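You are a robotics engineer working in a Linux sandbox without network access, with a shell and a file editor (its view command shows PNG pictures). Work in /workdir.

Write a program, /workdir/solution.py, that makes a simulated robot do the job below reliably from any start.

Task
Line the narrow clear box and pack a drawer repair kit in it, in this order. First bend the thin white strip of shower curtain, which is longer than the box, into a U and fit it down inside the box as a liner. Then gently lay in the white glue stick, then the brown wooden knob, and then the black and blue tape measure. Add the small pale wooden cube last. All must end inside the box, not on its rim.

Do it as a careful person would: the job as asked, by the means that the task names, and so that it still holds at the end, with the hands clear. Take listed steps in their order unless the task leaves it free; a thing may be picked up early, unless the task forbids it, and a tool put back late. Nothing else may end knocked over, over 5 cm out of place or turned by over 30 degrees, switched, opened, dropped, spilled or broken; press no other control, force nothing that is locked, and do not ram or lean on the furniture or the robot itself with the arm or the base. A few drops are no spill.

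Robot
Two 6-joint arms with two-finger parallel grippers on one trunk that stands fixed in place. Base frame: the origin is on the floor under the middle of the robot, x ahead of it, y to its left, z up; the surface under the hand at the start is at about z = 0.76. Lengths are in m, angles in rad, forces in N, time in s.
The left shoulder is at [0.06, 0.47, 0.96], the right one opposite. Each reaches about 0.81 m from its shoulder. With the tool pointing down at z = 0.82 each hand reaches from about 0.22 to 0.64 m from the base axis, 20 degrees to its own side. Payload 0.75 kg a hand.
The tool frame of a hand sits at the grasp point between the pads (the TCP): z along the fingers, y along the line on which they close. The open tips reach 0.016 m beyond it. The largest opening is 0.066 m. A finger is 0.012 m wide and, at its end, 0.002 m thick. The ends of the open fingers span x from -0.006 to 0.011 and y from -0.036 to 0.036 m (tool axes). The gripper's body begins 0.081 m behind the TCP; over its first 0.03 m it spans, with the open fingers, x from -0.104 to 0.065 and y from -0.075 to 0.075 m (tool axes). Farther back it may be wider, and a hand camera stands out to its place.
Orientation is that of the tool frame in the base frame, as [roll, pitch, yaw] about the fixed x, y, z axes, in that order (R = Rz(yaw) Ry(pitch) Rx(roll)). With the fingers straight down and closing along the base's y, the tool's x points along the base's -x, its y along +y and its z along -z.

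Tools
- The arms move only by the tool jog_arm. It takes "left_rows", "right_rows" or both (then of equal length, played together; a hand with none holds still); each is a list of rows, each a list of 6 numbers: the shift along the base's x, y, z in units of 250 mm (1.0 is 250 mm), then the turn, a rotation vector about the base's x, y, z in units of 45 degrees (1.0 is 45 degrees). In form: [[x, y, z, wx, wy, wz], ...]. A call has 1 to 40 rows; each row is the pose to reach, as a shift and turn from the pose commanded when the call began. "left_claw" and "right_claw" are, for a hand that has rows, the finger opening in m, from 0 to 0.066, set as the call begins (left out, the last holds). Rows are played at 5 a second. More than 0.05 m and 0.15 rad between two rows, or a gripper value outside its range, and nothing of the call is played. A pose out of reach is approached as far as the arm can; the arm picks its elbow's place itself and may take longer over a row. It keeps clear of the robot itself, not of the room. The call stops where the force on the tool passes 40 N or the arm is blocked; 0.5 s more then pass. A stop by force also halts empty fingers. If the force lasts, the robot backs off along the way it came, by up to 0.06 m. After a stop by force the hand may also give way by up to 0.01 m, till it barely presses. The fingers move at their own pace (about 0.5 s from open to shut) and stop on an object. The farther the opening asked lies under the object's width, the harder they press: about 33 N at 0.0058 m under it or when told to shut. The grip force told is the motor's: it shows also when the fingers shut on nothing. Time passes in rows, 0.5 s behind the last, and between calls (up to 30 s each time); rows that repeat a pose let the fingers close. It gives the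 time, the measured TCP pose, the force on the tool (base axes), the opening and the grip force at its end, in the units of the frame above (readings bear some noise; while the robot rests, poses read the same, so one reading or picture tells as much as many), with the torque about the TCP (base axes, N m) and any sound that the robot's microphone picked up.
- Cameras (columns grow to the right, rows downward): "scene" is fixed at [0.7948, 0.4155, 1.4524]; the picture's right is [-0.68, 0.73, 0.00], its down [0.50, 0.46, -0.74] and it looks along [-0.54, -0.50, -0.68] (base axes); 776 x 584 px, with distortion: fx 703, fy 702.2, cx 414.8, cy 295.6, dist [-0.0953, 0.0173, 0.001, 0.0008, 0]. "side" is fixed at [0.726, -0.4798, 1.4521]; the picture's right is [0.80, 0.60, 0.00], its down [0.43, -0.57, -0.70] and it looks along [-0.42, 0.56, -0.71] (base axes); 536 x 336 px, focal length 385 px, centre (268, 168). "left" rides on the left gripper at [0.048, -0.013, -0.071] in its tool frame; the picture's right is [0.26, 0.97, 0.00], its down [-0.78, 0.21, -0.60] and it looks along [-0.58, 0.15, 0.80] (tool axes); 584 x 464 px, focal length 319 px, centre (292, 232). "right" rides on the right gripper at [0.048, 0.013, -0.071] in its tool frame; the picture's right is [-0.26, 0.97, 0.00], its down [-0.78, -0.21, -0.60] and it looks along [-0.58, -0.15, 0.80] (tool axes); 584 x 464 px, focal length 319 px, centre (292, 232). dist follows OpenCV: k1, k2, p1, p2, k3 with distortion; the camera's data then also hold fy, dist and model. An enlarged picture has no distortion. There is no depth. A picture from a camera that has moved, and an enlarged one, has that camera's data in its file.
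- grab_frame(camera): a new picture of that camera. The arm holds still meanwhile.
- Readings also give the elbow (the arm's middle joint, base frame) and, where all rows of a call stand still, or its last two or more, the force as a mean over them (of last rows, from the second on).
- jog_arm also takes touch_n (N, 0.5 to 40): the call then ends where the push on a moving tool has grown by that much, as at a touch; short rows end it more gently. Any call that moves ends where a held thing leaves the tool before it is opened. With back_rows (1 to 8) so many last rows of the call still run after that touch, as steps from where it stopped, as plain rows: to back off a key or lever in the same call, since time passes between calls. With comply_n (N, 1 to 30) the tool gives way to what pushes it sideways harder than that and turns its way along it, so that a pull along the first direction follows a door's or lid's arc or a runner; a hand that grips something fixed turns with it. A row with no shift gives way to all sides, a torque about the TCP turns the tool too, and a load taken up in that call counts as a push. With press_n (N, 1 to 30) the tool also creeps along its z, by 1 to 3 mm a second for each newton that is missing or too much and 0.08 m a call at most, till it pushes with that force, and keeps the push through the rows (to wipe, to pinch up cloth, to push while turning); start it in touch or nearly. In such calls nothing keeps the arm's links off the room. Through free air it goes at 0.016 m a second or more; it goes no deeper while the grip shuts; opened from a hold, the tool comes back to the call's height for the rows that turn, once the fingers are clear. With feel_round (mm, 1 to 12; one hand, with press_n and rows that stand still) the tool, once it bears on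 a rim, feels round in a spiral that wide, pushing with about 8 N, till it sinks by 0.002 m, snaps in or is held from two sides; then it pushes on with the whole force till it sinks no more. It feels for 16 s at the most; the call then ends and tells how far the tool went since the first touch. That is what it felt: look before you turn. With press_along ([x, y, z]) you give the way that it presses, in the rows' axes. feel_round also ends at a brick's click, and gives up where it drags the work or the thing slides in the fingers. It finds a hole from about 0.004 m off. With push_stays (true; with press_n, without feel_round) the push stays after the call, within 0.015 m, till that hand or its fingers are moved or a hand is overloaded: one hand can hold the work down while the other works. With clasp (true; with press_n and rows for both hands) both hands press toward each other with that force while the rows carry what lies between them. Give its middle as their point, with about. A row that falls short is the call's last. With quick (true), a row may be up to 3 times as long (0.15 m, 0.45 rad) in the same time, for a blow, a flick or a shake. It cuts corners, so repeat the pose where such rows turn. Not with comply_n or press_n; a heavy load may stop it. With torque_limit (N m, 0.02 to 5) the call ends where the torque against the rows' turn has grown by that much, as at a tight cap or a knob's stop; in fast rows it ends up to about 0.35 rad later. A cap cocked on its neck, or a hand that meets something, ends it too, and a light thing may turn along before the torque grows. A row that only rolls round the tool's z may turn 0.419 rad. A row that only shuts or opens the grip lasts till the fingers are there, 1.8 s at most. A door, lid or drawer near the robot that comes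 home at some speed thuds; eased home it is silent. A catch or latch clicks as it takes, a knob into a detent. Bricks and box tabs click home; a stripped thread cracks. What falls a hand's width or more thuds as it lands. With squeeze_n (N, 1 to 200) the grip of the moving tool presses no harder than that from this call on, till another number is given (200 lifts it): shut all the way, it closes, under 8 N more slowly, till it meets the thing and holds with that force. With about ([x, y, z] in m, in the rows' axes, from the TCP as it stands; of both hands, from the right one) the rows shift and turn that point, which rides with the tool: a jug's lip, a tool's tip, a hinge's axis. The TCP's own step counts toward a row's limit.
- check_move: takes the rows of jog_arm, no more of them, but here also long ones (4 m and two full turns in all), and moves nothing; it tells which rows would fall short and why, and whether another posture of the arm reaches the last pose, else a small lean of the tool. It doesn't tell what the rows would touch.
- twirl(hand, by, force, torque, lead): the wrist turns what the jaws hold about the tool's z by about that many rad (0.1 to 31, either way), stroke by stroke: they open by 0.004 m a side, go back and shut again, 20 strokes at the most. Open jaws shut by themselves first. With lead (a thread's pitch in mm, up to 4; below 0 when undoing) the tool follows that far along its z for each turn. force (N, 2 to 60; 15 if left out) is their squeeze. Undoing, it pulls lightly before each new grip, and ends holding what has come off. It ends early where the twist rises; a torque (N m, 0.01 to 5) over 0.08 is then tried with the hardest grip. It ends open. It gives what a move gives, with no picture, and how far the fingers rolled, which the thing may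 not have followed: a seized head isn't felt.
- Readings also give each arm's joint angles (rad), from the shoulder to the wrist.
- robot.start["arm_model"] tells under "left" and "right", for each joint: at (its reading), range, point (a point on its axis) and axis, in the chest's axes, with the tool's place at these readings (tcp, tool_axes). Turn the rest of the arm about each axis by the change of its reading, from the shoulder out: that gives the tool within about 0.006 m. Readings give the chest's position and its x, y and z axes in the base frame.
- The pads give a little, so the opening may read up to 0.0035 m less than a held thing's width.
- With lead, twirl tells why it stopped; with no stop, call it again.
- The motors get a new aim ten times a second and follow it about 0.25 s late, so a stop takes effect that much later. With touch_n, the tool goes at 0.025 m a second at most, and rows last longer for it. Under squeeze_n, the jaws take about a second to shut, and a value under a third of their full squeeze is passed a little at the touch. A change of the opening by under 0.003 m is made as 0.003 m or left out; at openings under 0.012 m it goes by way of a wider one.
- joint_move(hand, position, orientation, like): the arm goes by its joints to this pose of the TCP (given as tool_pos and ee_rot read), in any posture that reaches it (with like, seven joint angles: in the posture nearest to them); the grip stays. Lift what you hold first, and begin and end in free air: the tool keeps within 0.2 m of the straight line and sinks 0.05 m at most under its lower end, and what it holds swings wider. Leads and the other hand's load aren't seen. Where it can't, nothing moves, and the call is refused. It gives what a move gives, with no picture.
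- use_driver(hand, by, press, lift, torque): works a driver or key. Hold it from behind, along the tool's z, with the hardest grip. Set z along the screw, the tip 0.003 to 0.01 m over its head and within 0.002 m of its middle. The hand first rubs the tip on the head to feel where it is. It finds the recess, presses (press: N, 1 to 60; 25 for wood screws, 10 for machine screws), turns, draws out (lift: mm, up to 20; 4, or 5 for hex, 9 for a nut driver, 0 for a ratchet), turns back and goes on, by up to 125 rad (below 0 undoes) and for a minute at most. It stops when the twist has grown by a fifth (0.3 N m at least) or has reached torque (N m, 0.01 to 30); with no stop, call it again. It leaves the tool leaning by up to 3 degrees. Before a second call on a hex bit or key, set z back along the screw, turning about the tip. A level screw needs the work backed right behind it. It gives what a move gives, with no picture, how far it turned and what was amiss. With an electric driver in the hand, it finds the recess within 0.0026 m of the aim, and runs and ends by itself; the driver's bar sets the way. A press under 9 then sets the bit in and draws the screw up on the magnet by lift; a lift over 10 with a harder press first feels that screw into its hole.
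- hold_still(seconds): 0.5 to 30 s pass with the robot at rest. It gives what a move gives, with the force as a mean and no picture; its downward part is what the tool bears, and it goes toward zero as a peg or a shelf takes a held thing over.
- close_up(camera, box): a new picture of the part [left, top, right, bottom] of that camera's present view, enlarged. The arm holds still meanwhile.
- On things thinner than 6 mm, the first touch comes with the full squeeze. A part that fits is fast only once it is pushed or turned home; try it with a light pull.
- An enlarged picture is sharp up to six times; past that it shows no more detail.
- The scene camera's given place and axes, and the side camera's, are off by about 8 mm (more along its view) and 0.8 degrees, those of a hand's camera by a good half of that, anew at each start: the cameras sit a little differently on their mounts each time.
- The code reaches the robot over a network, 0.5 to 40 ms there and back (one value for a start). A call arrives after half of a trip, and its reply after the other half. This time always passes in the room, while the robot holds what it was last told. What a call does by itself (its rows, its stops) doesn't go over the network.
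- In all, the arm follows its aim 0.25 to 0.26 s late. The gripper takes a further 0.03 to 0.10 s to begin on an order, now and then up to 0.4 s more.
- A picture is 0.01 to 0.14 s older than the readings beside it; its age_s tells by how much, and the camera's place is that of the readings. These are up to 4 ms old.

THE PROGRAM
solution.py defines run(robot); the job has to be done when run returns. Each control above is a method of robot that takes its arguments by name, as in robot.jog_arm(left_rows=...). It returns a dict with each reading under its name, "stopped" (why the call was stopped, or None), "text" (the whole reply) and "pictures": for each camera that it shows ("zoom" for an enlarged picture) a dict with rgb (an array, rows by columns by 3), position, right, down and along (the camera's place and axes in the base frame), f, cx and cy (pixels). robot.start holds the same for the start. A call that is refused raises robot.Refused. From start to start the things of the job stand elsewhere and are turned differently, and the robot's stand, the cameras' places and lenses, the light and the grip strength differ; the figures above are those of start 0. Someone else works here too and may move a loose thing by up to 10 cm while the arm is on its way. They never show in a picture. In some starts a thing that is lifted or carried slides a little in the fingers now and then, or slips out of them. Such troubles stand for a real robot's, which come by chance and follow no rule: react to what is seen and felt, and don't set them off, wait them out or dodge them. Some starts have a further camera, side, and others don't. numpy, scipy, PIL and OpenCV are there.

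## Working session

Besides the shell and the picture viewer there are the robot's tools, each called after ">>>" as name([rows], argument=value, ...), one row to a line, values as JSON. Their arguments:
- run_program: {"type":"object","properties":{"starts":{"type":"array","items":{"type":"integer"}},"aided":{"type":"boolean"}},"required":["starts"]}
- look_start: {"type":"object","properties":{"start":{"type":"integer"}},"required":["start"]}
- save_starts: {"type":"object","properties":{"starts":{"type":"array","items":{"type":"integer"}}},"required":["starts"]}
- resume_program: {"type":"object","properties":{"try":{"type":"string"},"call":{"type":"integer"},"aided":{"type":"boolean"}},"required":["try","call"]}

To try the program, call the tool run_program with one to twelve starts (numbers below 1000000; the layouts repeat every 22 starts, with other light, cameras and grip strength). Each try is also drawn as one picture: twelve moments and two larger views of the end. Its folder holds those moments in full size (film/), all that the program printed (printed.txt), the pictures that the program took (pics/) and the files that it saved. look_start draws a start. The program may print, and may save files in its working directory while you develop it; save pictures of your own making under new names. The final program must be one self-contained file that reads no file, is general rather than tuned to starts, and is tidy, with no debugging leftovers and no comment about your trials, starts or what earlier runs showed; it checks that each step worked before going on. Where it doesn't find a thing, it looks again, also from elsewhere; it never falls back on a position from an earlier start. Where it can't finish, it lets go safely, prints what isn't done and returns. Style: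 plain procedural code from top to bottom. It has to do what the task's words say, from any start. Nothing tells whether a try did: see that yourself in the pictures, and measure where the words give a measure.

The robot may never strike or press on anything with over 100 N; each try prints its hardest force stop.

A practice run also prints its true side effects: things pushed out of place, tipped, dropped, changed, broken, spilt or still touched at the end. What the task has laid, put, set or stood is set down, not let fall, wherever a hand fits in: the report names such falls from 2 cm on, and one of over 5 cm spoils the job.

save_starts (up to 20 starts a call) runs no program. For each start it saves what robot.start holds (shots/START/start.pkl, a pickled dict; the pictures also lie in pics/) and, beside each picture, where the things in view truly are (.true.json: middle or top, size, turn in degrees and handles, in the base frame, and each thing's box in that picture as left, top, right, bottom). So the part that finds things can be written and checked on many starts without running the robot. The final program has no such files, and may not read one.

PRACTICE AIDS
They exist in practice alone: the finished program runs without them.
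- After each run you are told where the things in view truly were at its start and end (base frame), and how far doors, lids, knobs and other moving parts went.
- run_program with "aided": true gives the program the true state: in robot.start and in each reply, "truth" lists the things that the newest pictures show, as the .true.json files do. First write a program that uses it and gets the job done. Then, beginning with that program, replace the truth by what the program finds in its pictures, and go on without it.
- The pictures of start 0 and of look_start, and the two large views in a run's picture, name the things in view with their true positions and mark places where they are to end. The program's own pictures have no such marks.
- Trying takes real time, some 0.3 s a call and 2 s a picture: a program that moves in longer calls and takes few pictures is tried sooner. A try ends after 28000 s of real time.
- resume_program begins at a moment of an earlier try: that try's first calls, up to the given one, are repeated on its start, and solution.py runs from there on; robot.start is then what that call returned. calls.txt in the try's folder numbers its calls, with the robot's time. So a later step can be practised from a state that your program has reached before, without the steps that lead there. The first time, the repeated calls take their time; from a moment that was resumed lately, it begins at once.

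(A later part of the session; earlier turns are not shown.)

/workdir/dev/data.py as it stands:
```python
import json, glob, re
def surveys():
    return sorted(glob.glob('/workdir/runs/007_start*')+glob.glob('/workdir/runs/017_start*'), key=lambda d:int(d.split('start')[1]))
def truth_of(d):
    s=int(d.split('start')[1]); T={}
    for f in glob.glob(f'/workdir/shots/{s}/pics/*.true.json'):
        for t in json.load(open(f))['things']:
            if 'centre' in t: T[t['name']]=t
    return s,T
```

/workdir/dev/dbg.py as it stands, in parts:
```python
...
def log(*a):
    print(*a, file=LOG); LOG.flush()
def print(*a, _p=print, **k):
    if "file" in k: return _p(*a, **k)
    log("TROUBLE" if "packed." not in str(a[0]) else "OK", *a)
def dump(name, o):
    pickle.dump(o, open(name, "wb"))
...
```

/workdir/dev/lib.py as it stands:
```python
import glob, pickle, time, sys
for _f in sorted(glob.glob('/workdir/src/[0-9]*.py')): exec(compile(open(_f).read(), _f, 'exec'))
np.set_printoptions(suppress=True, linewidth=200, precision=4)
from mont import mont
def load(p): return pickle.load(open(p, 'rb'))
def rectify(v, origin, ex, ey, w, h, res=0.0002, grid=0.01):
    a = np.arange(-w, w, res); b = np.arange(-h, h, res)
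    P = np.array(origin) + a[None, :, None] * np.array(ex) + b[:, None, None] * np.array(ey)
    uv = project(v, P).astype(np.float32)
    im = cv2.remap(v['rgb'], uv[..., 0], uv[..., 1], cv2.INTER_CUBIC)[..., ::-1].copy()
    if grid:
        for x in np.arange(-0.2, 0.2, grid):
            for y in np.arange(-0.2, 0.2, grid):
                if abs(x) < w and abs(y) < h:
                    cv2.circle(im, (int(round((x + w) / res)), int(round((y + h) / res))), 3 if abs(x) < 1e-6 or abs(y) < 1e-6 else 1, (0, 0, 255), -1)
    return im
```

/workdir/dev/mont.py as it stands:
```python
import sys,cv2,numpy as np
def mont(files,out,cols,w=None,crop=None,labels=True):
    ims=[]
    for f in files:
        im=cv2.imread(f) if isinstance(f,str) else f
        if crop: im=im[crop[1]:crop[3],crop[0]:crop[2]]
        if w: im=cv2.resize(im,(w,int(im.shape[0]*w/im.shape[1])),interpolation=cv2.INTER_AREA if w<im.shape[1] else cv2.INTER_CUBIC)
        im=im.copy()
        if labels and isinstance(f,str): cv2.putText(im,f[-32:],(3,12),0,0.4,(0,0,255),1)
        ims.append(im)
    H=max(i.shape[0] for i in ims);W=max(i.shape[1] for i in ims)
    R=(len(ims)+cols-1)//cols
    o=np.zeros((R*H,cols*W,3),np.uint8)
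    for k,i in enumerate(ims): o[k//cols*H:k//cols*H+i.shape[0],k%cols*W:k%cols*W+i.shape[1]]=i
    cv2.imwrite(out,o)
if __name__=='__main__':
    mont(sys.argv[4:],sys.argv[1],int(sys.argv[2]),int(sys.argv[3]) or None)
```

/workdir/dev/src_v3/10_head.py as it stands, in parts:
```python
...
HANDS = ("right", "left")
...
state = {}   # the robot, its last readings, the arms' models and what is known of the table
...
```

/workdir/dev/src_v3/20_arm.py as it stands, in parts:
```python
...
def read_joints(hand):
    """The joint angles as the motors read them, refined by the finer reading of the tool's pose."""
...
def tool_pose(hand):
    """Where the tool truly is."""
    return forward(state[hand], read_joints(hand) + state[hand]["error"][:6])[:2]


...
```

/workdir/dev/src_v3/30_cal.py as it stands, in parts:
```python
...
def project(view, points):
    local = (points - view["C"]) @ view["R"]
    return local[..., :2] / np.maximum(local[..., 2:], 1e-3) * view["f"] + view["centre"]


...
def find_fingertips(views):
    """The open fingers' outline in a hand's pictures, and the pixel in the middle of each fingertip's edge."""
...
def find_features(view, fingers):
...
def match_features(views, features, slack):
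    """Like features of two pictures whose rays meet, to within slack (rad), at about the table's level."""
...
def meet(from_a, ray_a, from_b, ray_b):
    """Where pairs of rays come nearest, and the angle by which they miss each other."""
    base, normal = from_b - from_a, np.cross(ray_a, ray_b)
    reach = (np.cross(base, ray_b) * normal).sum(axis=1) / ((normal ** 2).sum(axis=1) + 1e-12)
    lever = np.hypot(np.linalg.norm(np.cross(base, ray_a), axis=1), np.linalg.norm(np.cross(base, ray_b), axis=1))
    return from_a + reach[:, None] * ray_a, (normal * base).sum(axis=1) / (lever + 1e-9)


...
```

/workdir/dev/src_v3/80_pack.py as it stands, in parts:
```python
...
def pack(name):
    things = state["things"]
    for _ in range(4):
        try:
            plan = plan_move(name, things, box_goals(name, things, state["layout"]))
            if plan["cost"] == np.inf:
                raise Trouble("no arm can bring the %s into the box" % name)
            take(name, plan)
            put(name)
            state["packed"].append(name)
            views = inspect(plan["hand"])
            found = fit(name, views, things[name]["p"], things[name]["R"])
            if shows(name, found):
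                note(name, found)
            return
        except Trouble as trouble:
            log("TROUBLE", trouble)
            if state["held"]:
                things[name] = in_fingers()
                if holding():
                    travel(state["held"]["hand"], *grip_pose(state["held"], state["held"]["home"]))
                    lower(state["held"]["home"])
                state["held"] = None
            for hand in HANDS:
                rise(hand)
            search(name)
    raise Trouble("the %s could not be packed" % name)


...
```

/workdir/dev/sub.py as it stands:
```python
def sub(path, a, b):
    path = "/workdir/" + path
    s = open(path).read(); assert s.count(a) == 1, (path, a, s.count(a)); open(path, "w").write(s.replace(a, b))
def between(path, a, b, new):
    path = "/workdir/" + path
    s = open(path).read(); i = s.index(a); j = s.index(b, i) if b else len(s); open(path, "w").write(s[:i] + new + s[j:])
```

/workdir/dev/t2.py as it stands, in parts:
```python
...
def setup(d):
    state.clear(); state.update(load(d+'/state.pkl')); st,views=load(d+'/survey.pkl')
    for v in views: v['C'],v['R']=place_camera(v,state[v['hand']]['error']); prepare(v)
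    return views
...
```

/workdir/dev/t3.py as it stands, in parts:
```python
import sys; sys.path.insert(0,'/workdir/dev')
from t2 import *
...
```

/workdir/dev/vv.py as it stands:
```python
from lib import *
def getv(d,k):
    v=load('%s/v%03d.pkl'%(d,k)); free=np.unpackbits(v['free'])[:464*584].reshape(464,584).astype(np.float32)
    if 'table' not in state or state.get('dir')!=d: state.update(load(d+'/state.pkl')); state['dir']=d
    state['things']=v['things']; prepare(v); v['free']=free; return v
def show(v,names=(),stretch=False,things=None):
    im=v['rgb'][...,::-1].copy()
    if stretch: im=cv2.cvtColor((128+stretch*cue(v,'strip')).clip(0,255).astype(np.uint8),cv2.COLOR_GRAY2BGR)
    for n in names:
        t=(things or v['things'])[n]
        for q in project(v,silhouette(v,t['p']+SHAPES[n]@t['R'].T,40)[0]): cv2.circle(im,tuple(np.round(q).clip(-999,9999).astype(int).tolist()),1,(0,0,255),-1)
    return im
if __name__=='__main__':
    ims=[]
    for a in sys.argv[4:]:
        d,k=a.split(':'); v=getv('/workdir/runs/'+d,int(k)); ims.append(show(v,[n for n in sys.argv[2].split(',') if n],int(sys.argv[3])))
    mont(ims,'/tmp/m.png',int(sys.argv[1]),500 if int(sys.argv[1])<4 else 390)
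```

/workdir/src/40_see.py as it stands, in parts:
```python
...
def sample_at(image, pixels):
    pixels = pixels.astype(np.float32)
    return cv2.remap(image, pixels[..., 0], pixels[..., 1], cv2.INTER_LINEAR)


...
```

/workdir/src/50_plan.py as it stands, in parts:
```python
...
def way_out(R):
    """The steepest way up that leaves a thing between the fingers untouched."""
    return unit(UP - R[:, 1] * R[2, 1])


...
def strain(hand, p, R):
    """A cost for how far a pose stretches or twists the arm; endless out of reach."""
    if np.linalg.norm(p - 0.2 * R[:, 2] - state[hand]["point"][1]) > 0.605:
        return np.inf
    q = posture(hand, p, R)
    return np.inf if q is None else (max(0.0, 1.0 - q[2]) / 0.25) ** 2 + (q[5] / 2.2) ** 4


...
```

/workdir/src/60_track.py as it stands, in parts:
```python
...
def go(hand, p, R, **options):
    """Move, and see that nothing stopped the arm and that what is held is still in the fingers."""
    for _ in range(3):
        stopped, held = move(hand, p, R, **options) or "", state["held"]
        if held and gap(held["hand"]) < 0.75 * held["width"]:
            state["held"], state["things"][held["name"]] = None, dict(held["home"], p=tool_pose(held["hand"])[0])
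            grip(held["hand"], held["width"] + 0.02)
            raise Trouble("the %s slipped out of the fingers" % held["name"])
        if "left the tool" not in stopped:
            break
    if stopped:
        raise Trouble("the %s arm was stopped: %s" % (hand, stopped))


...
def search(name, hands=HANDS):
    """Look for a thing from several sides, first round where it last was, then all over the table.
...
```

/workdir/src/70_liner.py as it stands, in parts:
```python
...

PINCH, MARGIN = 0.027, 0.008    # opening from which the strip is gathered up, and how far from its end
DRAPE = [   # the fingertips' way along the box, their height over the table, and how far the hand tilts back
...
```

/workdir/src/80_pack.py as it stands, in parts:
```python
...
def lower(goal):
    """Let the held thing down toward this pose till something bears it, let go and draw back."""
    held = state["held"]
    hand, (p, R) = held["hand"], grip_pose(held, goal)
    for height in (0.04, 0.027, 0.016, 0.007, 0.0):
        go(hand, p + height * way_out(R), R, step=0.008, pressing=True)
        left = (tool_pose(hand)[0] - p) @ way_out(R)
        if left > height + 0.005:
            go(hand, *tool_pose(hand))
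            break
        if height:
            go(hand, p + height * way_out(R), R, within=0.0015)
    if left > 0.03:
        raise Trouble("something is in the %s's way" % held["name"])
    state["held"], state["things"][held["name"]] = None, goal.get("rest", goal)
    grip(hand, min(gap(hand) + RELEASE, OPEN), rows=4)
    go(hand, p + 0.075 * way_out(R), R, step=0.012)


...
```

```bash
cd /workdir && L=runs/041_start214/log.txt; n=$(grep -n "^PACK cube" $L | cut -d: -f1); sed -n "$n,+34p" $L | cut -c1-330; echo ...; tail -32 $L | cut -c1-260
```

```text
PACK cube #251
TAKE ('cube', 'right', 'lean 0.45', 'cost 9.6 room 0.0104 0.0026', (-1, -1)) #251
  move l [0.42  0.352 0.254] err [-0. -3.  6.] 0.5 F [16. -5.  4.] gap 0.066 #252 
  move r [ 0.329 -0.266  0.13 ] err [-1.7  1.1 -4.3] 1.4 F [-0.  1.  7.] gap 0.0439 #253 
  move r [ 0.329 -0.266  0.039] err [-0.7 -0.3  1.8] 0.3 F [-0.  3.  7.] gap 0.0439 #254 
  look 23 r  box [0.46, 0.08, 0.79] y86.0 t0 cube [0.325, -0.266, 0.772] y86.0 t0
  fit cube [23] [ 0.3257 -0.2653  0.7604] y175.1 moved [0.5 0.2 0. ] clear 0.89 seen 1.00
  fit cube [23] [ 0.3258 -0.2653  0.7604] y175.1 moved [0.7 0.2 0. ] clear 0.89 seen 1.00
  move r [ 0.33  -0.266  0.039] err [-0.4  0.2  0.3] 0.2 F [-5. -7.  5.] gap 0.0439 #257 
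  move r [ 0.33  -0.266  0.013] err [ 0.3 -0.6  0.8] 0.1 F [1. 4. 6.] gap 0.0439 #258 
  move r [ 0.33  -0.266  0.007] err [ 0.  -1.  -1.5] 0.2 F [-3. -3.  7.] gap 0.0439 #259 
  grip r 0.0000 gap 0.0208 #260
  move r [ 0.33  -0.267  0.075] err [ 0.3  0.6 -0.8] 0.3 F [  1.  -2. -11.] gap 0.0208 #261 
  move r [ 0.33  -0.267  0.13 ] err [0.4 0.6 1.7] 0.4 F [  1.  -1. -11.] gap 0.0208 #262 
PUT ('cube',) #262
  move r [0.454 0.044 0.13 ] err [  0.5  -0.3 -18.4] 1.4 F [-16. -27.  -2.] gap 0.0208 #263 
STOP call 265 stopped in row 1 (right hand): the force on the tool passed its limit at 40 N (the readings are from after the stop); the commanded pose is now the measured one | right joints allow a turn about the tool's z of: [2.094, -3.84] stops so far: 1, the hardest at 40 N stopped in row 1 (right hand): the force on the tool
  move r [0.454 0.044 0.11 ] err [0.3 1.8 1.4] 0.4 F [12. 20.  3.] gap 0.0208 #265 stopped in row 1 (right hand): the force on the tool passed its limit at 40 N (the readings are from after the stop); the commanded pose is now the measured one
TROUBLE Packing the cube: the right arm was stopped: stopped in row 1 (right hand): the force on the tool passed its limit at 40 N (the readings are from after the stop); the commanded pose is now the measured one
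SET_DOWN  #265
  move r [0.454 0.045 0.13 ] err [-0.3  0.3  0.3] 0.2 F [-17. -28.  -3.] gap 0.0208 #266 
  move r [ 0.33  -0.266  0.13 ] err [ 0.5  0.4 14. ] 1.1 F [ 8. 12. -0.] gap 0.0208 #267 
  move r [ 0.33  -0.266  0.057] err [-0.6 -1.9 -0.8] 0.5 F [2. 2. 7.] gap 0.0208 #268 
LOWER room 1.0000 #268
  move r [ 0.33  -0.266  0.047] err [-1.   1.   0.2] 0.4 F [2. 2. 6.] gap 0.0208 #269 
  move r [ 0.33  -0.266  0.047] err [-0.3 -0.  -0.3] 0.1 F [-7. -7.  4.] gap 0.0208 #270 
  move r [ 0.33  -0.266  0.034] err [0.1 0.6 1. ] 0.2 F [2. 3. 7.] gap 0.0208 #271 
  move r [ 0.33  -0.266  0.034] err [ 0.1  1.  -0.1] 0.4 F [-1.  2.  6.] gap 0.0208 #272 
  move r [ 0.33  -0.266  0.023] err [-0.3 -1.2  0.5] 0.5 F [2. 3. 7.] gap 0.0208 #273 
  move r [ 0.33  -0.266  0.023] err [-0.8 -0.3 -0.8] 0.3 F [-2. -3. -5.] gap 0.0208 #276 
  move r [ 0.33  -0.266  0.014] err [0.6 0.2 0.9] 0.4 F [-0.  0.  5.] gap 0.0208 #277 
  move r [ 0.33  -0.266  0.014] err [ 0.8 -0.6  0.3] 0.3 F [-3. -2.  5.] gap 0.0208 #278 
  move r [ 0.33  -0.266  0.007] err [ 0.2 -0.7  0.3] 0.3 F [2. 3. 6.] gap 0.0208 #279 
  grip r 0.0278 gap 0.0279 #280
  move r [ 0.33  -0.266  0.082] err [-1.2 -0.5 -0.4] 0.3 F [ -1.  -1. -10.] gap 0.0279 #281 
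...
  move r [0.454 0.044 0.11 ] err [0.1 2.1 2.1] 0.5 F [17. 29. -1.] gap 0.0208 #420 
  look 44 l  box [0.46, 0.08, 0.79] y86.0 t0 cube [0.45, 0.044, 0.878] y10.0 t1
STOP call 423 stopped (right hand): the force on the tool passed its limit at 40 N (the readings are from after the stop); the commanded pose is now the measured one | stops so far: 4, the hardest at 40 N stopped (right hand): the force on the tool passed its 
  look 45 r  box [0.46, 0.08, 0.79] y86.0 t0 cube [0.45, 0.043, 0.875] y10.0 t1
  fit box [44, 45] [0.4611 0.082  0.7604] y84.9 moved [0.6 2.9 0. ] clear 0.83 seen 1.27
  fit box [44, 45] [0.4612 0.0819 0.7604] y85.0 moved [0.7 2.8 0. ] clear 0.84 seen 1.27
  fit cube [44, 45] [0.4525 0.0437 0.8647] y-170.5 moved [ 2. -1.  1.] clear 0.78 seen 0.41
  fit cube [44, 45] [0.4522 0.0438 0.8647] y-170.5 moved [ 1.7 -0.9 13. ] clear 0.79 seen 0.41
  move r [0.451 0.05  0.11 ] err [ 0.5 -0.  -1.4] 0.5 F [10. 11. -6.] gap 0.0208 #426 
LOWER room 0.0026 #426
  move r [0.451 0.05  0.08 ] err [-1.   0.3  1.9] 0.6 F [5. 3. 6.] gap 0.0208 #427 
  move r [0.451 0.05  0.08 ] err [-1.2  0.1  0. ] 0.4 F [-18. -18.   1.] gap 0.0208 #428 
  move r [0.451 0.05  0.067] err [ 0.  -0.1  2. ] 0.3 F [-16. -18.   3.] gap 0.0208 #429 
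  move r [0.451 0.05  0.067] err [ 0.5 -0.2 -0.5] 0.2 F [4. 6. 4.] gap 0.0208 #430 
  move r [0.451 0.05  0.056] err [-0.1 -0.7  1.8] 0.2 F [6. 6. 6.] gap 0.0208 #431 
  move r [0.451 0.05  0.056] err [-0.8 -0.5  0.9] 0.2 F [-21. -24.   0.] gap 0.0208 #432 
  move r [0.451 0.05  0.047] err [-0.1 -0.1  1.4] 0.2 F [4. 5. 6.] gap 0.0208 #433 
  move r [0.451 0.05  0.047] err [-0.1 -0.2  1.1] 0.2 F [-11. -14.   3.] gap 0.0208 #434 
  move r [0.451 0.05  0.04 ] err [1.1 1.6 4.9] 0.8 F [-1. -0.  5.] gap 0.0208 #435 
  grip r 0.0278 gap 0.0279 #436
  move r [0.451 0.05  0.115] err [1.4 3.3 5.2] 0.6 F [-4. -4. -8.] gap 0.0279 #437 
INSPECT  #437
  move r [ 0.444 -0.112  0.154] err [-0.7  1.7  3.8] 0.8 F [19. 19.  1.] gap 0.0658 #438 
  look 46 r  box [0.46, 0.08, 0.79] y86.0 t0 cube [0.452, 0.047, 0.803] y85.0 t0
  look 47 l  box [0.46, 0.08, 0.79] y86.0 t0 cube [0.452, 0.047, 0.803] y85.0 t0
  fit box [46, 47] [0.4614 0.0813 0.7604] y85.3 moved [ 0.3 -0.7  0. ] clear 0.92 seen 1.77
  fit box [46, 47] [0.4615 0.0813 0.7604] y85.3 moved [ 0.4 -0.7  0. ] clear 0.92 seen 1.77
  fit cube [46, 47] [0.4522 0.0493 0.7939] y-95.7 moved [1.7 3.5 0. ] clear 0.43 seen 2.00
  fit cube [46, 47] [0.4522 0.0491 0.7939] y-95.7 moved [1.7 3.3 0. ] clear 0.43 seen 2.00
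  move r [ 0.42  -0.243  0.254] err [4.7 2.7 5.2] 0.4 F [16. 12.  5.] gap 0.0658 #443 
OK The box is lined and packed.
END 539.5
```

```bash
cd /workdir && L=runs/041_start210/log.txt; n=$(grep -n "^PACK tape" $L | cut -d: -f1); sed -n "$n,+42p" $L | cut -c1-200
```

```text
PACK tape #210
TAKE ('tape', 'left', 'lean 0.15', 'cost 10.5 room 0.0120 0.0019', (-1, -1)) #210
  move l [0.409 0.242 0.13 ] err [-1.3  1.2 10.9] 1.6 F [16. -9. -1.] gap 0.0559 #211 
  move l [0.409 0.242 0.082] err [ 0.2 -1.  -1.4] 0.3 F [ 3. -0.  6.] gap 0.0559 #213 
  look 18 l  box [0.463, 0.02, 0.79] y100.0 t0 tape [0.412, 0.243, 0.793] y69.0 t1
  fit tape [18] [0.4099 0.2419 0.761 ] y69.2 moved [ 0.2 -2.3  0. ] clear 0.48 seen 0.79
  fit tape [18] [0.4095 0.2421 0.761 ] y67.8 moved [-0.2 -2.1  0. ] clear 0.47 seen 0.80
  move l [0.409 0.24  0.082] err [-0.6 -0.2  0.1] 0.2 F [-11.   8.  -2.] gap 0.0559 #216 
  move l [0.409 0.24  0.034] err [ 0.3 -0.1  0.3] 0.3 F [-9.  3. -3.] gap 0.0559 #219 
  move l [0.409 0.24  0.028] err [-0.1 -0.5  0.5] 0.3 F [ 3. -2.  6.] gap 0.0559 #220 
  grip l 0.0000 gap 0.0316 #221
  move l [0.408 0.239 0.075] err [ 0.3 -0.5 -4.7] 0.7 F [  0.   0. -14.] gap 0.0316 #222 
  move l [0.408 0.239 0.13 ] err [ 1.6 -1.6 -0.3] 0.3 F [  1.  -0. -12.] gap 0.0316 #223 
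PUT ('tape',) #223
  move l [0.456 0.035 0.13 ] err [ -2.7   5.3 -11.6] 2.0 F [-20.  20.  -5.] gap 0.0316 #224 
  move l [0.456 0.035 0.104] err [ 0.1 -1.8  0.5] 0.1 F [ 4. -5.  3.] gap 0.0316 #225 
  look 19 r  box [0.463, 0.02, 0.79] y100.0 t0 tape [0.457, 0.037, 0.868] y100.0 t1
  look 20 l  box [0.463, 0.02, 0.79] y100.0 t0 tape [0.457, 0.037, 0.868] y100.0 t1
  fit box [19, 20] [0.4615 0.0205 0.761 ] y100.7 moved [0.3 0.3 0. ] clear 0.89 seen 0.65
  fit box [19, 20] [0.4604 0.0198 0.761 ] y99.3 moved [-0.9 -0.4  0. ] clear 0.90 seen 0.65
  fit tape [19, 20] [0.4548 0.0378 0.8386] y100.2 moved [-1.   2.   3.5] clear 0.54 seen 0.90
  fit tape [19, 20] [0.4548 0.0378 0.8388] y100.2 moved [-1.   1.9 15.7] clear 0.54 seen 0.90
  move l [0.456 0.035 0.104] err [-1.7 -0.1 -0.8] 0.6 F [  6.  -6. -10.] gap 0.0316 #231 
LOWER room 0.0019 #231
  move l [0.456 0.035 0.074] err [ 0.6 -1.3  5.4] 0.9 F [ 0. -2.  3.] gap 0.0316 #232 
  move l [0.457 0.033 0.079] err [-0.1  0.1 -0.8] 0.2 F [-17.  18.  -4.] gap 0.0316 #233 
TROUBLE Packing the tape: something is in the tape's way
SET_DOWN  #233
  move l [0.456 0.034 0.13 ] err [ 3.3 -3.5  1.7] 0.4 F [  1.  -1. -11.] gap 0.0316 #234 
  move l [0.409 0.24  0.13 ] err [ 1.7 -2.9 14.3] 2.5 F [ 17. -10.  -4.] gap 0.0316 #235 
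  move l [0.409 0.24  0.078] err [ 0.5 -1.3 -0.3] 0.1 F [-7.  4. -8.] gap 0.0316 #238 
LOWER room 1.0000 #238
  move l [0.409 0.24  0.068] err [-0.1 -0.3  0.3] 0.3 F [ 0. -2.  3.] gap 0.0316 #239 
  move l [0.409 0.24  0.068] err [-0.5  0.5 -0.5] 0.2 F [-7.  3.  2.] gap 0.0316 #240 
  move l [0.409 0.24  0.055] err [ 0.6 -0.1  2. ] 0.2 F [ 2. -2.  5.] gap 0.0316 #241 
  move l [0.409 0.24  0.055] err [ 0.4 -0.   0.2] 0.2 F [ 2. -2.  5.] gap 0.0316 #243 
  move l [0.409 0.24  0.044] err [-0.4  0.4 -0.1] 0.2 F [ 4. -1.  4.] gap 0.0316 #244 
  move l [0.409 0.24  0.044] err [-1.1  0.6  0. ] 0.5 F [-7.  3. -7.] gap 0.0316 #247 
  move l [0.409 0.24  0.035] err [0.5 0.2 0.9] 0.1 F [ 3. -2.  4.] gap 0.0316 #248 
  move l [0.409 0.24  0.035] err [0.2 0.3 0.5] 0.1 F [ 1. -1.  4.] gap 0.0316 #249 
  move l [0.409 0.24  0.028] err [-0.4 -0.4  0.2] 0.2 F [ 3. -2.  4.] gap 0.0316 #250 
  grip l 0.0386 gap 0.0386 #251
  move l [0.409 0.24  0.103] err [ 2.6 -2.7  1.1] 0.5 F [ -1.  -0. -10.] gap 0.0386 #252 
```

```bash
cd /workdir && cat > dev/t20.py <<'EOF'
import glob,re,sys,numpy as np,collections
S=collections.defaultdict(list)
for f in sorted(sum([glob.glob('/workdir/runs/%s/log.txt'%a) for a in sys.argv[1:]],[])):
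    L=open(f).read().split('\n'); name=None
    for i,l in enumerate(L):
        if l.startswith('PACK '): name=l.split()[1]
        if l.startswith('LOWER'):
            rows=[]
            for m in L[i+1:]:
                if not m.startswith('  move'): break
                g=re.findall(r'\[([^\]]*)\]',m); rows.append((float(g[0].split()[2]),float(g[1].split()[2])))
            firsts=[r for k,r in enumerate(rows) if k==0 or abs(r[0]-rows[k-1][0])>0.003 and r[0]<rows[k-1][0]]
            for k,r in enumerate(firsts): S[name,k].append(r[1])
for k in sorted(S): print(k,len(S[k]),np.percentile(S[k],[0,10,50,90]).round(1),sorted(S[k])[-5:])
EOF
python3 dev/t20.py '032*' '040*' '041*'
cat > dev/t21.py <<'EOF'
from lib import *
import re
st=load('/workdir/runs/041_start214/state.pkl'); state.update(st)
for k in (44,45):
    v=load('/workdir/runs/041_start214/v%03d.pkl'%k); print(v['hand'],v['q'])
EOF
cd dev; python3 t21.py; head -c 600 ../runs/041_start214/calls.txt
```

```text
('cube', 0) 33 [-6.9 -3.5 -0.3  1.9] [1.8, 1.9, 2.5, 3.8, 4.4]
('cube', 1) 33 [-5.  -1.3  0.7  2.7] [2.6, 2.7, 2.9, 3.2, 4.1]
('cube', 2) 33 [-4.  -1.1  1.   3.8] [2.9, 4.0, 4.0, 4.7, 4.8]
('cube', 3) 33 [-3.2 -1.8  1.   1.9] [1.6, 2.0, 2.1, 2.1, 4.2]
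('cube', 4) 33 [-2.9 -1.7  0.9  2.6] [2.3, 2.7, 2.7, 4.3, 4.9]
('knob', 0) 30 [-4.8 -3.4  0.2  3.2] [2.9, 3.2, 3.4, 3.7, 3.7]
('knob', 1) 30 [-2.6 -0.8  1.   3.7] [3.5, 3.6, 4.6, 4.9, 5.5]
('knob', 2) 30 [-1.1 -0.7  0.3  1.8] [1.6, 1.8, 2.0, 4.3, 5.4]
('knob', 3) 29 [-5.8 -1.4 -0.1  2.6] [2.3, 2.6, 2.8, 3.9, 4.6]
('knob', 4) 29 [-1.2 -0.6  0.4  3.5] [2.6, 3.5, 3.6, 4.2, 5.6]
('stick', 0) 33 [-7.4 -3.2  0.3  3.5] [3.3, 3.6, 3.9, 4.6, 5.4]
('stick', 1) 33 [-7.9 -2.8 -0.2  1.5] [1.5, 1.5, 3.0, 3.1, 3.2]
('stick', 2) 33 [-6.1 -2.6  0.   2.1] [2.0, 2.1, 2.4, 2.4, 3.2]
('stick', 3) 33 [-4.  -2.2 -0.3  0.9] [0.9, 0.9, 1.4, 2.6, 5.9]
('stick', 4) 32 [-3.2 -1.2  0.2  1.9] [1.8, 1.9, 1.9, 2.2, 2.8]
('tape', 0) 32 [-5.  -0.5  1.1  3.6] [3.5, 3.6, 3.9, 4.3, 5.4]
('tape', 1) 31 [-2.   0.   0.8  1.8] [1.8, 1.8, 2.0, 2.2, 2.2]
('tape', 2) 31 [-2.2 -0.1  1.   2.4] [2.1, 2.4, 2.6, 2.8, 4.2]
('tape', 3) 31 [-1.7  0.2  1.3  2.2] [2.2, 2.2, 2.3, 2.4, 4.8]
('tape', 4) 31 [-1.2 -0.5  1.6  7.1] [6.5, 7.1, 7.4, 8.1, 11.2]
left [ 0.3239  0.0944  1.5824 -0.0211  1.4838 -1.1192]
right [ 1.0441  1.0113  0.5807 -0.4077  1.2636  0.881 ]
1 2.0 s jog_arm
2 2.9 s jog_arm
3 3.9 s hold_still
4 3.9 s grab_frame
5 5.4 s jog_arm
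6 6.4 s hold_still
7 6.4 s grab_frame
8 8.0 s jog_arm
9 8.9 s hold_still
10 9.0 s grab_frame
11 10.5 s jog_arm
12 11.5 s hold_still
13 11.5 s grab_frame
14 13.6 s jog_arm
15 14.6 s hold_still
16 14.6 s grab_frame
17 16.3 s jog_arm
18 17.3 s hold_still
19 17.3 s grab_frame
20 19.2 s jog_arm
21 20.2 s hold_still
22 20.2 s grab_frame
23 21.8 s jog_arm
24 22.8 s hold_still
25 22.8 s grab_frame
26 24.3 s jog_arm
27 25.3 s hold_still
28 25.3 s grab_frame
29 27.0 s jog_arm
30 28.0 s hold_still
31 28.0 s grab_frame
3
```

```bash
cd /workdir && cat > dev/t22.py <<'EOF'
from vv import *
import re
for d in sorted(sum([glob.glob('/workdir/runs/'+a) for a in sys.argv[1:]],[])):
    L=open(d+'/log.txt').read().split('\n')
    i=max(k for k,l in enumerate(L) if l.startswith('PINCH_STRIP')); j=next(k for k in range(i,len(L)) if L[k].startswith('  grip'))
    fits=[l for l in L[i:j] if l.startswith('  fit')]
    e=next(k for k in range(j,len(L)) if L[k].startswith('INSPECT'))
    mv=[l for l in L[j:e] if l.startswith('  move r')]
    gaps=[re.search(r'gap ([\d.e-]+)',l).group(1) for l in mv]
    V=[load(f) for f in sorted(glob.glob(d+'/v*.pkl'))]
    v=[w for w in V if w['cur']=='strip'][-2]; T=v['truth']; t=T['shower curtain scrap']; b=T['ring box']
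    c=np.array(t['own_corners']); ya=np.radians(b['yaw']); a=np.array([np.cos(ya),np.sin(ya),0]); a*=np.sign(a[1])
    C=np.c_[(c-b['centre'])@a,c[:,2]-0.76]*1e3; C=C[np.argsort(C[:,0])]
    print(d[-9:],'pinch err',re.findall(r'\[([^\]]*)\]',L[j-1])[1],'moved',re.findall(r'moved \[([^\]]*)\]',fits[-1]),'gaps',gaps[0],gaps[1],gaps[2],gaps[-3],'last errs',[re.findall(r'\[([^\]]*)\]',l)[1] for l in mv[-3:-1]],'near',C[:2,1].round(),'far',C[2:,1].mean().round())
EOF
cd dev; OMP_NUM_THREADS=1 python3 t22.py '040*' '041*'
```

```text
0_start72 pinch err 2.1 1.7 7.7 moved ['0.  1.2 0. '] gaps 0.0018 0.0018 0.0018 0.0018 last errs ['-0.1 -0.8 -0.1', ' 0.5 -0.2  1.8'] near [48. 44.] far 62.0
0_start73 pinch err  1.8 -0.3  9.2 moved ['0.  0.8 0. '] gaps 0.0019 0.0019 0.0019 0.0019 last errs ['-0.8 -1.2 -0.9', ' 1.3 -1.6 -0.6'] near [26. 22.] far 59.0
0_start74 pinch err  1.6 -0.7  7.8 moved [' 0.  -0.4  0. '] gaps 0.0017 0.0017 0.0017 0.0017 last errs [' 0.  -0.5 -0.3', ' 0.4 -0.3 -0. '] near [30. 30.] far 57.0
0_start75 pinch err 1.2 1.8 8.8 moved ['0. 0. 0.'] gaps 0.0014 0.0014 0.0017 0.0014 last errs ['-0.2 -2.1  0.6', '-1.5  1.8 -0.1'] near [45. 42.] far 65.0
0_start76 pinch err 1.1 0.4 7.9 moved ['-1.2  1.8  0. '] gaps 0.0015 0.0015 0.0015 0.0015 last errs ['-1.8 -1.8 -0.7', '1.2 1.3 0.7'] near [31. 16.] far 56.0
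0_start77 pinch err -0.6 -0.2  7.9 moved ['-0.4  0.5  0. '] gaps 0.0016 0.0016 0.0016 0.0016 last errs [' 0.7 -2.1 -0.8', '-0.8 -2.1 -1. '] near [31. 24.] far 61.0
0_start78 pinch err 1.5 0.4 8.3 moved ['0.  0.8 0. '] gaps 0.0016 0.0016 0.0016 0.0016 last errs [' 0.1 -0.8  0.4', '-1.2 -0.   0.9'] near [47. 46.] far 62.0
0_start79 pinch err 1.7 0.6 8.8 moved ['0. 0. 0.'] gaps 0.0018 0.0018 0.0018 0.0018 last errs ['-2.3 -1.2 -1. ', '1.1 1.8 1. '] near [18. 16.] far 63.0
0_start80 pinch err  0.7 -0.3  8.5 moved ['0. 0. 0.'] gaps 0.0015 0.0015 0.0015 0.0015 last errs ['-0.6 -2.3 -0.5', '0.9 0.8 2.4'] near [34. 61.] far 63.0
0_start81 pinch err 0.9 1.7 8.8 moved ['-0.8  0.   0. '] gaps 0.0017 0.0017 0.0017 0.0017 last errs ['-1.5 -1.2 -0.9', ' 0.2 -0.1  0.1'] near [43. 38.] far 66.0
0_start82 pinch err 0.7 1.7 8.8 moved ['0. 0. 0.'] gaps 0.0017 0.0017 0.0017 0.0017 last errs ['-1.9 -0.4 -1.7', '-0.4  0.   2.1'] near [18. 23.] far 61.0
0_start83 pinch err 1.6 1.6 8.8 moved ['-1.2  0.   0. '] gaps 0.0013 0.0013 0.0015 0.0015 last errs ['-0.9 -1.1  0. ', '-0.4  0.9  1.6'] near [47. 43.] far 63.0
_start210 pinch err -0.9 -0.8  7.7 moved ['0.  0.8 0. '] gaps 0.0014 0.0014 0.0014 0.0014 last errs ['-1.7 -0.2  1.9', '-0.5  1.6 -1.8'] near [34. 50.] far 56.0
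_start214 pinch err 2.2 1.3 9.7 moved ['-1.4 -0.6  0. '] gaps 0.0016 0.0016 0.0016 0.0016 last errs ['-1.5  0.1  0.5', '-0.1 -1.3  1.3'] near [31. 26.] far 31.0
_start230 pinch err 1.6 0.3 7.9 moved ['0. 0. 0.'] gaps 0.0016 0.0016 0.0016 0.0016 last errs ['-0.1 -0.5  0.3', '0.9 0.8 2. '] near [38. 27.] far 50.0
_start255 pinch err 0.7 1.1 9.1 moved ['-0.8  0.   0. '] gaps 0.0014 0.0014 0.0014 0.0014 last errs ['-0.3  0.7  0.4', '1.  1.8 1.8'] near [54. 50.] far 57.0
_start275 pinch err 2.1 0.7 8.  moved ['0.  0.6 0. '] gaps 0.0017 0.0017 0.0017 0.0017 last errs ['-0.4 -1.5 -1.2', '1.4 0.2 3.5'] near [39. 23.] far 34.0
_start294 pinch err 1.3 0.3 7.  moved ['-0.8  0.8  0. '] gaps 0.0014 0.0014 0.0016 0.0014 last errs ['-0.7 -0.9 -0.3', '0.1 0.2 2.2'] near [57. 53.] far 57.0
_start316 pinch err  0.6 -0.1  7.6 moved [' 0.  -1.8  0. '] gaps 0.0014 0.0014 0.0016 0.0014 last errs ['-0.4  0.3  1.2', '0.9 0.3 2.2'] near [27. 33.] far 46.0
_start317 pinch err 0.7 0.9 8.4 moved ['0.  0.9 0. '] gaps 0.0014 0.0014 0.0016 0.0014 last errs ['-1.6 -0.3  0.3', '-0.8 -0.  -1.5'] near [35. 55.] far 51.0
_start318 pinch err 0.8 0.1 8.1 moved ['0. 0. 0.'] gaps 0.0014 0.0014 0.0014 0.0014 last errs ['-1.3 -0.4  0.2', '0.7 1.7 1.4'] near [56. 62.] far 54.0
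1_start87 pinch err  1.9 -0.2  7.3 moved ['0.4 1.2 0. '] gaps 0.0016 0.0016 0.0016 0.0016 last errs [' 1.4 -2.5  0.4', '0.5 1.7 0.5'] near [39. 34.] far 48.0
```

```bash
cd /workdir && cat > /tmp/p1.py <<'EOF'
import sys; sys.path.insert(0, "/workdir/dev")
from sub import *
sub("src/70_liner.py", "PINCH, MARGIN = 0.027, 0.008", "PINCH, MARGIN = 0.026, 0.005")
sub("src/60_track.py", '''    for _ in range(3):
        stopped, held = move''', '''    for _ in range(4):
        stopped, held = move''')
sub("src/60_track.py", '''        if "left the tool" not in stopped:
            break
''', '''        friction = "force" in stopped and read_joints(hand)[2] < 0.8     # it reads as a great force in a stretched arm
        if not friction and "left the tool" not in stopped:
            break
''')
sub("src/50_plan.py", "(max(0.0, 1.0 - q[2]) / 0.25) ** 2 + (q[5] / 2.2) ** 4", "(max(0.0, 1.0 - q[2]) / 0.25) ** 2 + (max(0.0, 0.7 - q[2]) / 0.06) ** 2 + (q[5] / 2.2) ** 4")
between("src/80_pack.py", "    for height in (0.04, 0.027", "    if left > 0.03", '''    for height in (0.04, 0.027, 0.016, 0.007, 0.0):
        for _ in range(2 if height > 0.01 else 1):      # friction alone may hold the arm back at first
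            go(hand, p + height * way_out(R), R, step=0.008, pressing=True)
            left = (tool_pose(hand)[0] - p) @ way_out(R)
            if left < height + 0.005:
                break
        else:
            go(hand, *tool_pose(hand))
            break
        if height:
            go(hand, p + height * way_out(R), R, within=0.0015)
''')
EOF
python3 /tmp/p1.py; cat dev/t7.py; cd dev;  OMP_NUM_THREADS=1 timeout 550 python3 t7.py 2>&1 | cut -c1-220
```

```text
from t2 import *
views=setup('/workdir/runs/007_start0')
for s in range(int(sys.argv[1]),22,2):
    _,T=truth_of('start%d'%s); th={}
    for n in NAMES:
        t=T[NAMES[n]]; y=tyaw(n,t)
        if n=='box': y=y%180
        th[n]=dict(p=np.r_[t['centre'][:2],state['table']+(0.009 if n=='stick' else 0)],R=turn(np.radians(y)*UP))
    state['things']=th; state['packed']=[]; t0=time.time()
    C={l:packing_cost(l) for l in itertools.product((1,-1),(1,-1))}; l=min(C,key=C.get)
    o='%2d %s %s'%(s,np.round(list(C.values()),0),plan_liner()[1:]); things=dict(th)
    for n in TURNS:
        p=plan_move(n,things,box_goals(n,things,l))
        if p['cost']<1e9:
            R=p['put']['R']; o+=' |%s c%.0f l%.2f rm %.0f %.0f'%(p['hand'][0],p['cost'],p['hold']['R'][0,2]*-1,p['take']['room']*1e3,p['put']['room']*1e3)
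        else: o+=' |NONE'
        box=things['box']; things[n]=dict(p=box["p"] + box["R"] @ spot(n, things, l), R=box["R"])
    print(o,flush=True)
Traceback (most recent call last):
  File "/workdir/dev/t7.py", line 3, in <module>
    for s in range(int(sys.argv[1]),22,2):
                       ~~~~~~~~^^^
IndexError: list index out of range
```

```bash
cd /workdir/dev && sed -i "s/plan_liner()\[1:\]/plan_liner('strip',[])[1:]/; s/o+=' |%s c%.0f l%.2f rm %.0f %.0f'%(p\['hand'\]\[0\],p\['cost'\],/o+=' |%s q%.2f c%.0f l%.2f rm %.0f %.0f'%(p['hand'][0],min(posture(p['hand'],raised(*g),g[1])[2] for g in (grip_pose(p['hold'],p['put']),grip_pose(p['hold'],p['take']))),p['cost'],/" t7.py; (OMP_NUM_THREADS=1 python3 t7.py 0 > /tmp/a0 2>&1 &  OMP_NUM_THREADS=1 python3 t7.py 1 > /tmp/a1 2>&1; wait); cat /tmp/a0 /tmp/a1 | sort -n | cut -c1-200
```

```text
 0 [28. 25. 22. 23.] (1, 1, 0.35) |r q0.85 c11 l0.30 rm 12 2 |l q0.89 c1 l0.30 rm 12 8 |l q0.94 c10 l0.15 rm 12 2 |r q0.87 c1 l-0.00 rm 12 7
 1 [28. 25. 22. 23.] (1, 1, 0.35) |r q0.85 c11 l0.30 rm 12 2 |l q0.89 c1 l0.30 rm 12 8 |l q0.94 c9 l0.15 rm 12 2 |r q0.87 c1 l-0.00 rm 12 7
 2 [28. 27. 22. 22.] (1, 1, 0.35) |r q0.87 c11 l0.30 rm 12 2 |l q0.91 c1 l0.30 rm 12 8 |l q0.88 c10 l0.15 rm 12 2 |r q1.07 c1 l0.15 rm 11 6
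 3 [25. 25. 21. 21.] (1, 1, 0.35) |l q0.93 c9 l-0.00 rm 12 2 |l q0.78 c2 l0.15 rm 12 7 |l q0.88 c9 l-0.00 rm 12 2 |r q0.94 c1 l0.15 rm 11 6
 4 [55. 56. 42. 41.] (1, 1, 0.35) |r q0.96 c9 l-0.00 rm 12 2 |l q0.59 c14 l0.43 rm 12 4 |l q0.75 c17 l0.43 rm 12 0 |r q0.96 c1 l-0.00 rm 12 7
 5 [31. 30. 26. 23.] (1, 1, 0.35) |r q0.98 c9 l-0.00 rm 12 2 |l q0.86 c3 l0.30 rm 12 8 |l q0.80 c10 l0.15 rm 12 2 |r q0.95 c1 l-0.00 rm 12 7
 6 [28. 25. 22. 23.] (1, 1, 0.35) |r q0.85 c11 l0.30 rm 12 2 |l q0.89 c1 l0.30 rm 12 8 |l q0.94 c10 l0.15 rm 12 2 |r q0.87 c1 l-0.00 rm 12 7
 7 [28. 25. 22. 23.] (1, 1, 0.35) |r q0.85 c11 l0.30 rm 12 2 |l q0.89 c1 l0.30 rm 12 8 |l q0.94 c9 l0.15 rm 12 2 |r q0.87 c1 l-0.00 rm 12 7
 8 [37. 39. 29. 33.] (1, 1, 0.35) |r q0.78 c10 l0.15 rm 12 2 |l q0.86 c4 l0.43 rm 12 7 |l q0.87 c14 l0.30 rm 12 1 |r q1.08 c1 l-0.00 rm 12 7
 9 [23. 26. 20. 20.] (1, 1, 0.35) |l q1.18 c9 l-0.00 rm 12 2 |l q1.07 c1 l0.15 rm 12 7 |l q1.10 c8 l-0.00 rm 12 2 |r q0.77 c2 l0.15 rm 11 6
10 [33. 32. 27. 24.] (1, 1, 0.35) |r q1.01 c9 l-0.00 rm 12 2 |l q0.78 c4 l0.30 rm 11 8 |l q0.79 c10 l0.15 rm 12 2 |r q0.92 c1 l-0.00 rm 12 7
11 [29. 28. 23. 23.] (1, 1, 0.35) |l q0.77 c11 l0.30 rm 12 2 |l q0.89 c1 l0.30 rm 12 8 |l q0.90 c10 l0.15 rm 12 2 |r q0.95 c1 l0.15 rm 11 6
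12 [40. 43. 32. 28.] (1, 1, 0.35) |l q0.86 c10 l0.15 rm 12 2 |l q0.85 c3 l0.30 rm 12 8 |l q0.76 c11 l0.15 rm 12 2 |r q0.68 c4 l0.30 rm 11 5
13 [28. 25. 22. 23.] (1, 1, 0.35) |r q0.85 c11 l0.30 rm 12 2 |l q0.89 c1 l0.30 rm 11 8 |l q0.94 c9 l0.15 rm 12 2 |r q0.87 c1 l-0.00 rm 12 7
14 [25. 27. 21. 22.] (1, 1, 0.35) |l q0.91 c10 l0.15 rm 12 2 |l q1.05 c1 l0.30 rm 12 8 |l q0.97 c8 l-0.00 rm 12 2 |r q0.90 c2 l0.30 rm 11 6
15 [37. 33. 30. 29.] (1, 1, 0.35) |r q0.95 c9 l-0.00 rm 12 2 |l q0.71 c4 l0.30 rm 12 8 |l q0.75 c14 l0.30 rm 12 1 |r q1.03 c1 l-0.00 rm 12 7
16 [ 44. 120.  26.  26.] (1, 1, 0.35) |l q0.85 c11 l0.30 rm 12 2 |l q1.14 c1 l0.30 rm 12 8 |l q0.89 c9 l-0.00 rm 12 2 |r q0.73 c5 l0.43 rm 10 4
17 [28. 25. 22. 23.] (1, 1, 0.35) |r q0.85 c11 l0.30 rm 12 2 |l q0.89 c1 l0.30 rm 12 8 |l q0.94 c9 l0.15 rm 12 2 |r q0.87 c1 l-0.00 rm 12 7
18 [24. 26. 20. 21.] (1, 1, 0.35) |l q1.01 c9 l0.15 rm 12 2 |l q1.06 c1 l0.15 rm 12 7 |l q1.11 c8 l-0.00 rm 12 2 |r q0.94 c2 l0.30 rm 11 6
19 [28. 25. 22. 23.] (1, 1, 0.35) |r q0.85 c11 l0.30 rm 12 2 |l q0.89 c1 l0.30 rm 12 8 |l q0.94 c9 l0.15 rm 12 2 |r q0.87 c1 l-0.00 rm 12 7
20 [30. 35. 24. 24.] (1, 1, 0.35) |l q0.95 c9 l-0.00 rm 12 2 |l q0.79 c2 l0.15 rm 12 7 |l q0.81 c9 l-0.00 rm 12 2 |r q0.68 c4 l0.30 rm 11 5
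21 [34. 32. 28. 25.] (1, 1, 0.35) |r q0.92 c9 l-0.00 rm 12 2 |l q0.78 c4 l0.30 rm 10 8 |l q0.70 c11 l0.15 rm 12 2 |r q0.89 c1 l-0.00 rm 12 7
```

```bash
cd /workdir/dev && cat > t23.py <<'EOF'
from t2 import *
d='/workdir/runs/'+sys.argv[1]
views=setup(d)
print(state['table'],len(views),[round(float((v['rgb'].min(axis=2)>247).mean()),2) for v in views])
mont([views[k]['rgb'][...,::-1] for k in (0,3,5,7,9,11,12,15,17)],'/tmp/m.png',3,480)
EOF
OMP_NUM_THREADS=1 python3 t23.py 033_start65
```

```text
0.7703999999999966 24 [0.45, 0.31, 0.47, 0.52, 0.34, 0.39, 0.52, 0.45, 0.22, 0.54, 0.38, 0.54, 0.06, 0.02, 0.03, 0.0, 0.07, 0.01, 0.0, 0.0, 0.0, 0.0, 0.0, 0.0]
```

View /tmp/m.png

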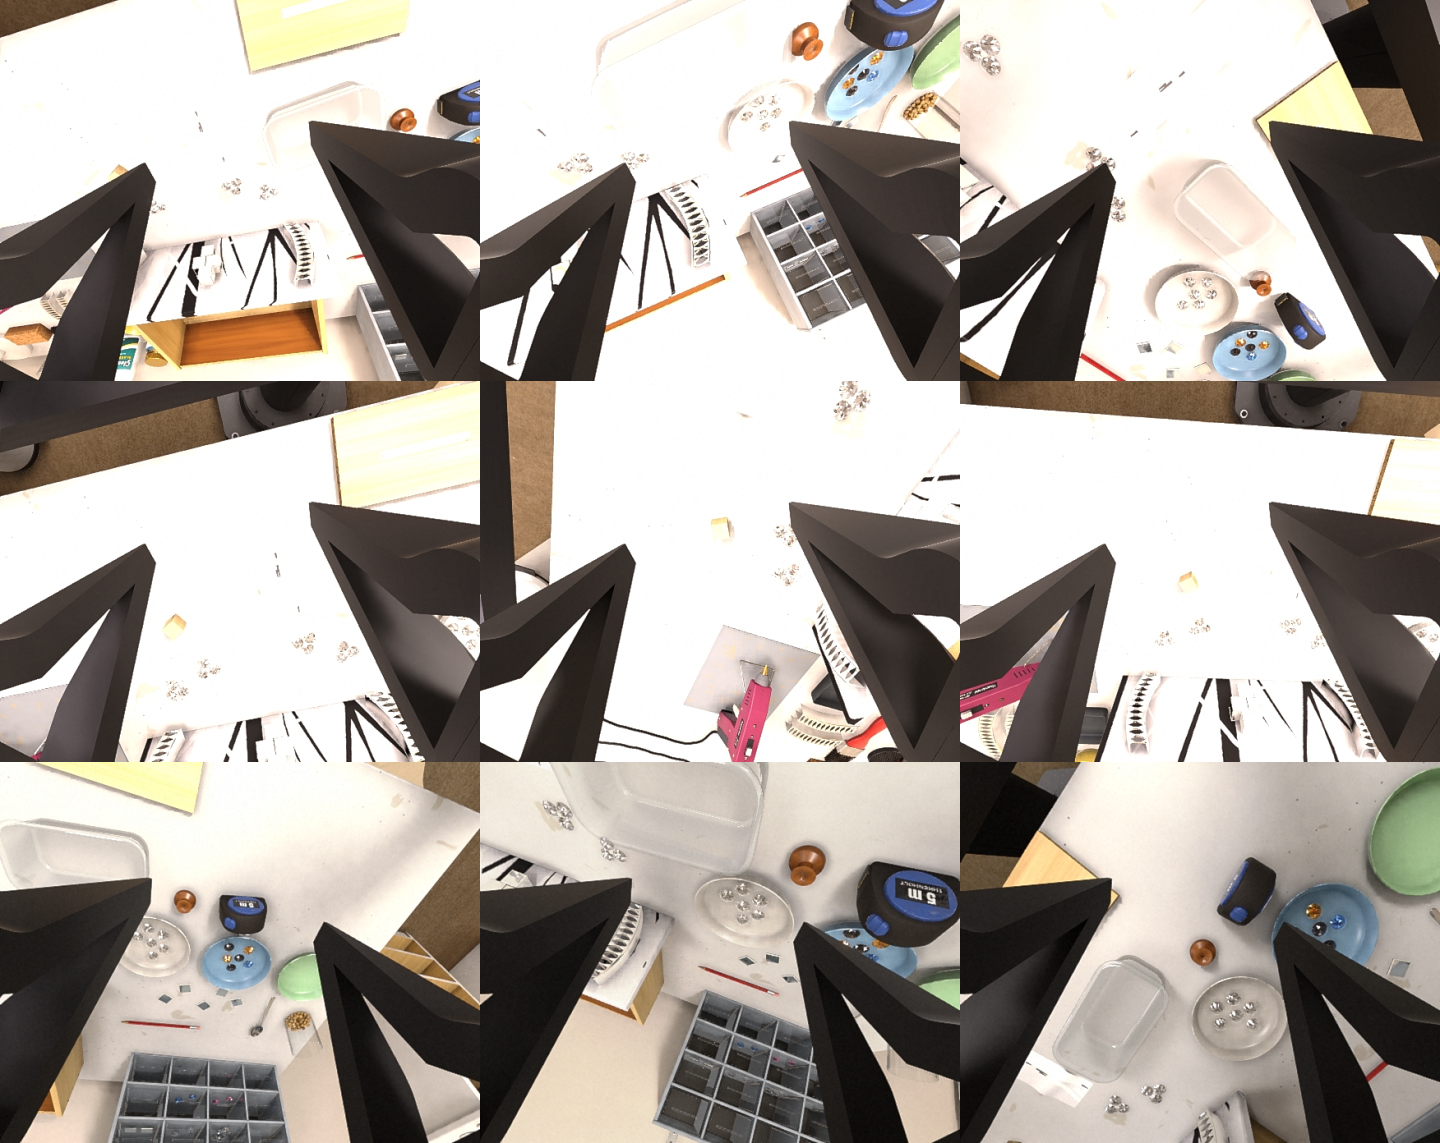

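```bash
cd /workdir/dev && cat > t24.py <<'EOF'
from t2 import *
import os
def pts(d):
    c='/tmp/pts_'+os.path.basename(d)+'.pkl'
    if os.path.exists(c): return load(c)
    views=setup(d); F={}
    for h in HANDS: F[h]=find_fingertips([v for v in views if v['hand']==h])[0]
    feats=[find_features(v,F[v['hand']]) for v in views]; m=match_features(views,feats,0.01)
    C,R=np.array([v['C'] for v in views]),np.array([v['R'] for v in views]); a,b=m[:,:2].T.astype(int)
    p,miss=meet(C[a],np.einsum("nij,nj->ni",R[a],m[:,2:5]),C[b],np.einsum("nij,nj->ni",R[b],m[:,5:8]))
    g=np.abs(miss)*views[0]['f']<0.7; p=p[g]; a=a[g]
    col=np.array([sample_at(cv2.blur(views[i]['colour'],(9,9)),project(views[i],q)[None,None])[0,0] for i,q in zip(a,p)])
    pickle.dump((p,col,a,state['table']),open(c,'wb')); return load(c)
if __name__=='__main__':
  for d in sorted(sum([glob.glob('/workdir/runs/'+a) for a in sys.argv[1:]],[])):
    p,col,a,t=pts(d); lv=np.arange(0.75,0.78,0.0002); c=np.exp(-0.5*((p[:,2]-lv[:,None])/0.001)**2).sum(axis=1)
    pk=[i for i in range(1,len(lv)-1) if c[i]>=c[i-1] and c[i]>c[i+1] and c[i]>0.2*c.max()]
    print(d[-9:],len(p),'%.4f'%t,' '.join('%.4f:%d'%(lv[i],c[i]) for i in pk),flush=True)
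EOF
(OMP_NUM_THREADS=1 python3 t24.py 033_start65 '041*' > /tmp/a0 2>&1 &  OMP_NUM_THREADS=1 python3 t24.py '040*' > /tmp/a1 2>&1; wait); cat /tmp/a0 /tmp/a1
```

```text
3_start65 893 0.7704 0.7640:108 0.7704:113
_start210 1554 0.7610 0.7610:335 0.7680:143
_start214 1812 0.7604 0.7604:573
_start230 1962 0.7610 0.7610:450 0.7660:160
_start255 1327 0.7598 0.7598:380
_start275 1640 0.7614 0.7614:286 0.7764:93
_start294 1527 0.7594 0.7594:260 0.7728:75
_start316 1351 0.7602 0.7602:260 0.7670:123 0.7762:67
_start317 1529 0.7576 0.7576:298 0.7690:82
_start318 1713 0.7604 0.7604:329 0.7670:138 0.7752:80
1_start87 1857 0.7626 0.7626:429
0_start72 1323 0.7582 0.7582:262 0.7718:72
0_start73 1517 0.7578 0.7578:352
0_start74 1440 0.7598 0.7598:356
0_start75 1585 0.7582 0.7582:289 0.7716:70
0_start76 2088 0.7606 0.7606:492
0_start77 1446 0.7612 0.7612:288 0.7768:88
0_start78 1872 0.7604 0.7604:376 0.7744:89
0_start79 1281 0.7596 0.7596:267 0.7754:64
0_start80 2408 0.7592 0.7592:692
0_start81 1843 0.7570 0.7570:422
0_start82 1562 0.7592 0.7592:313 0.7720:79
0_start83 1819 0.7592 0.7592:419
```

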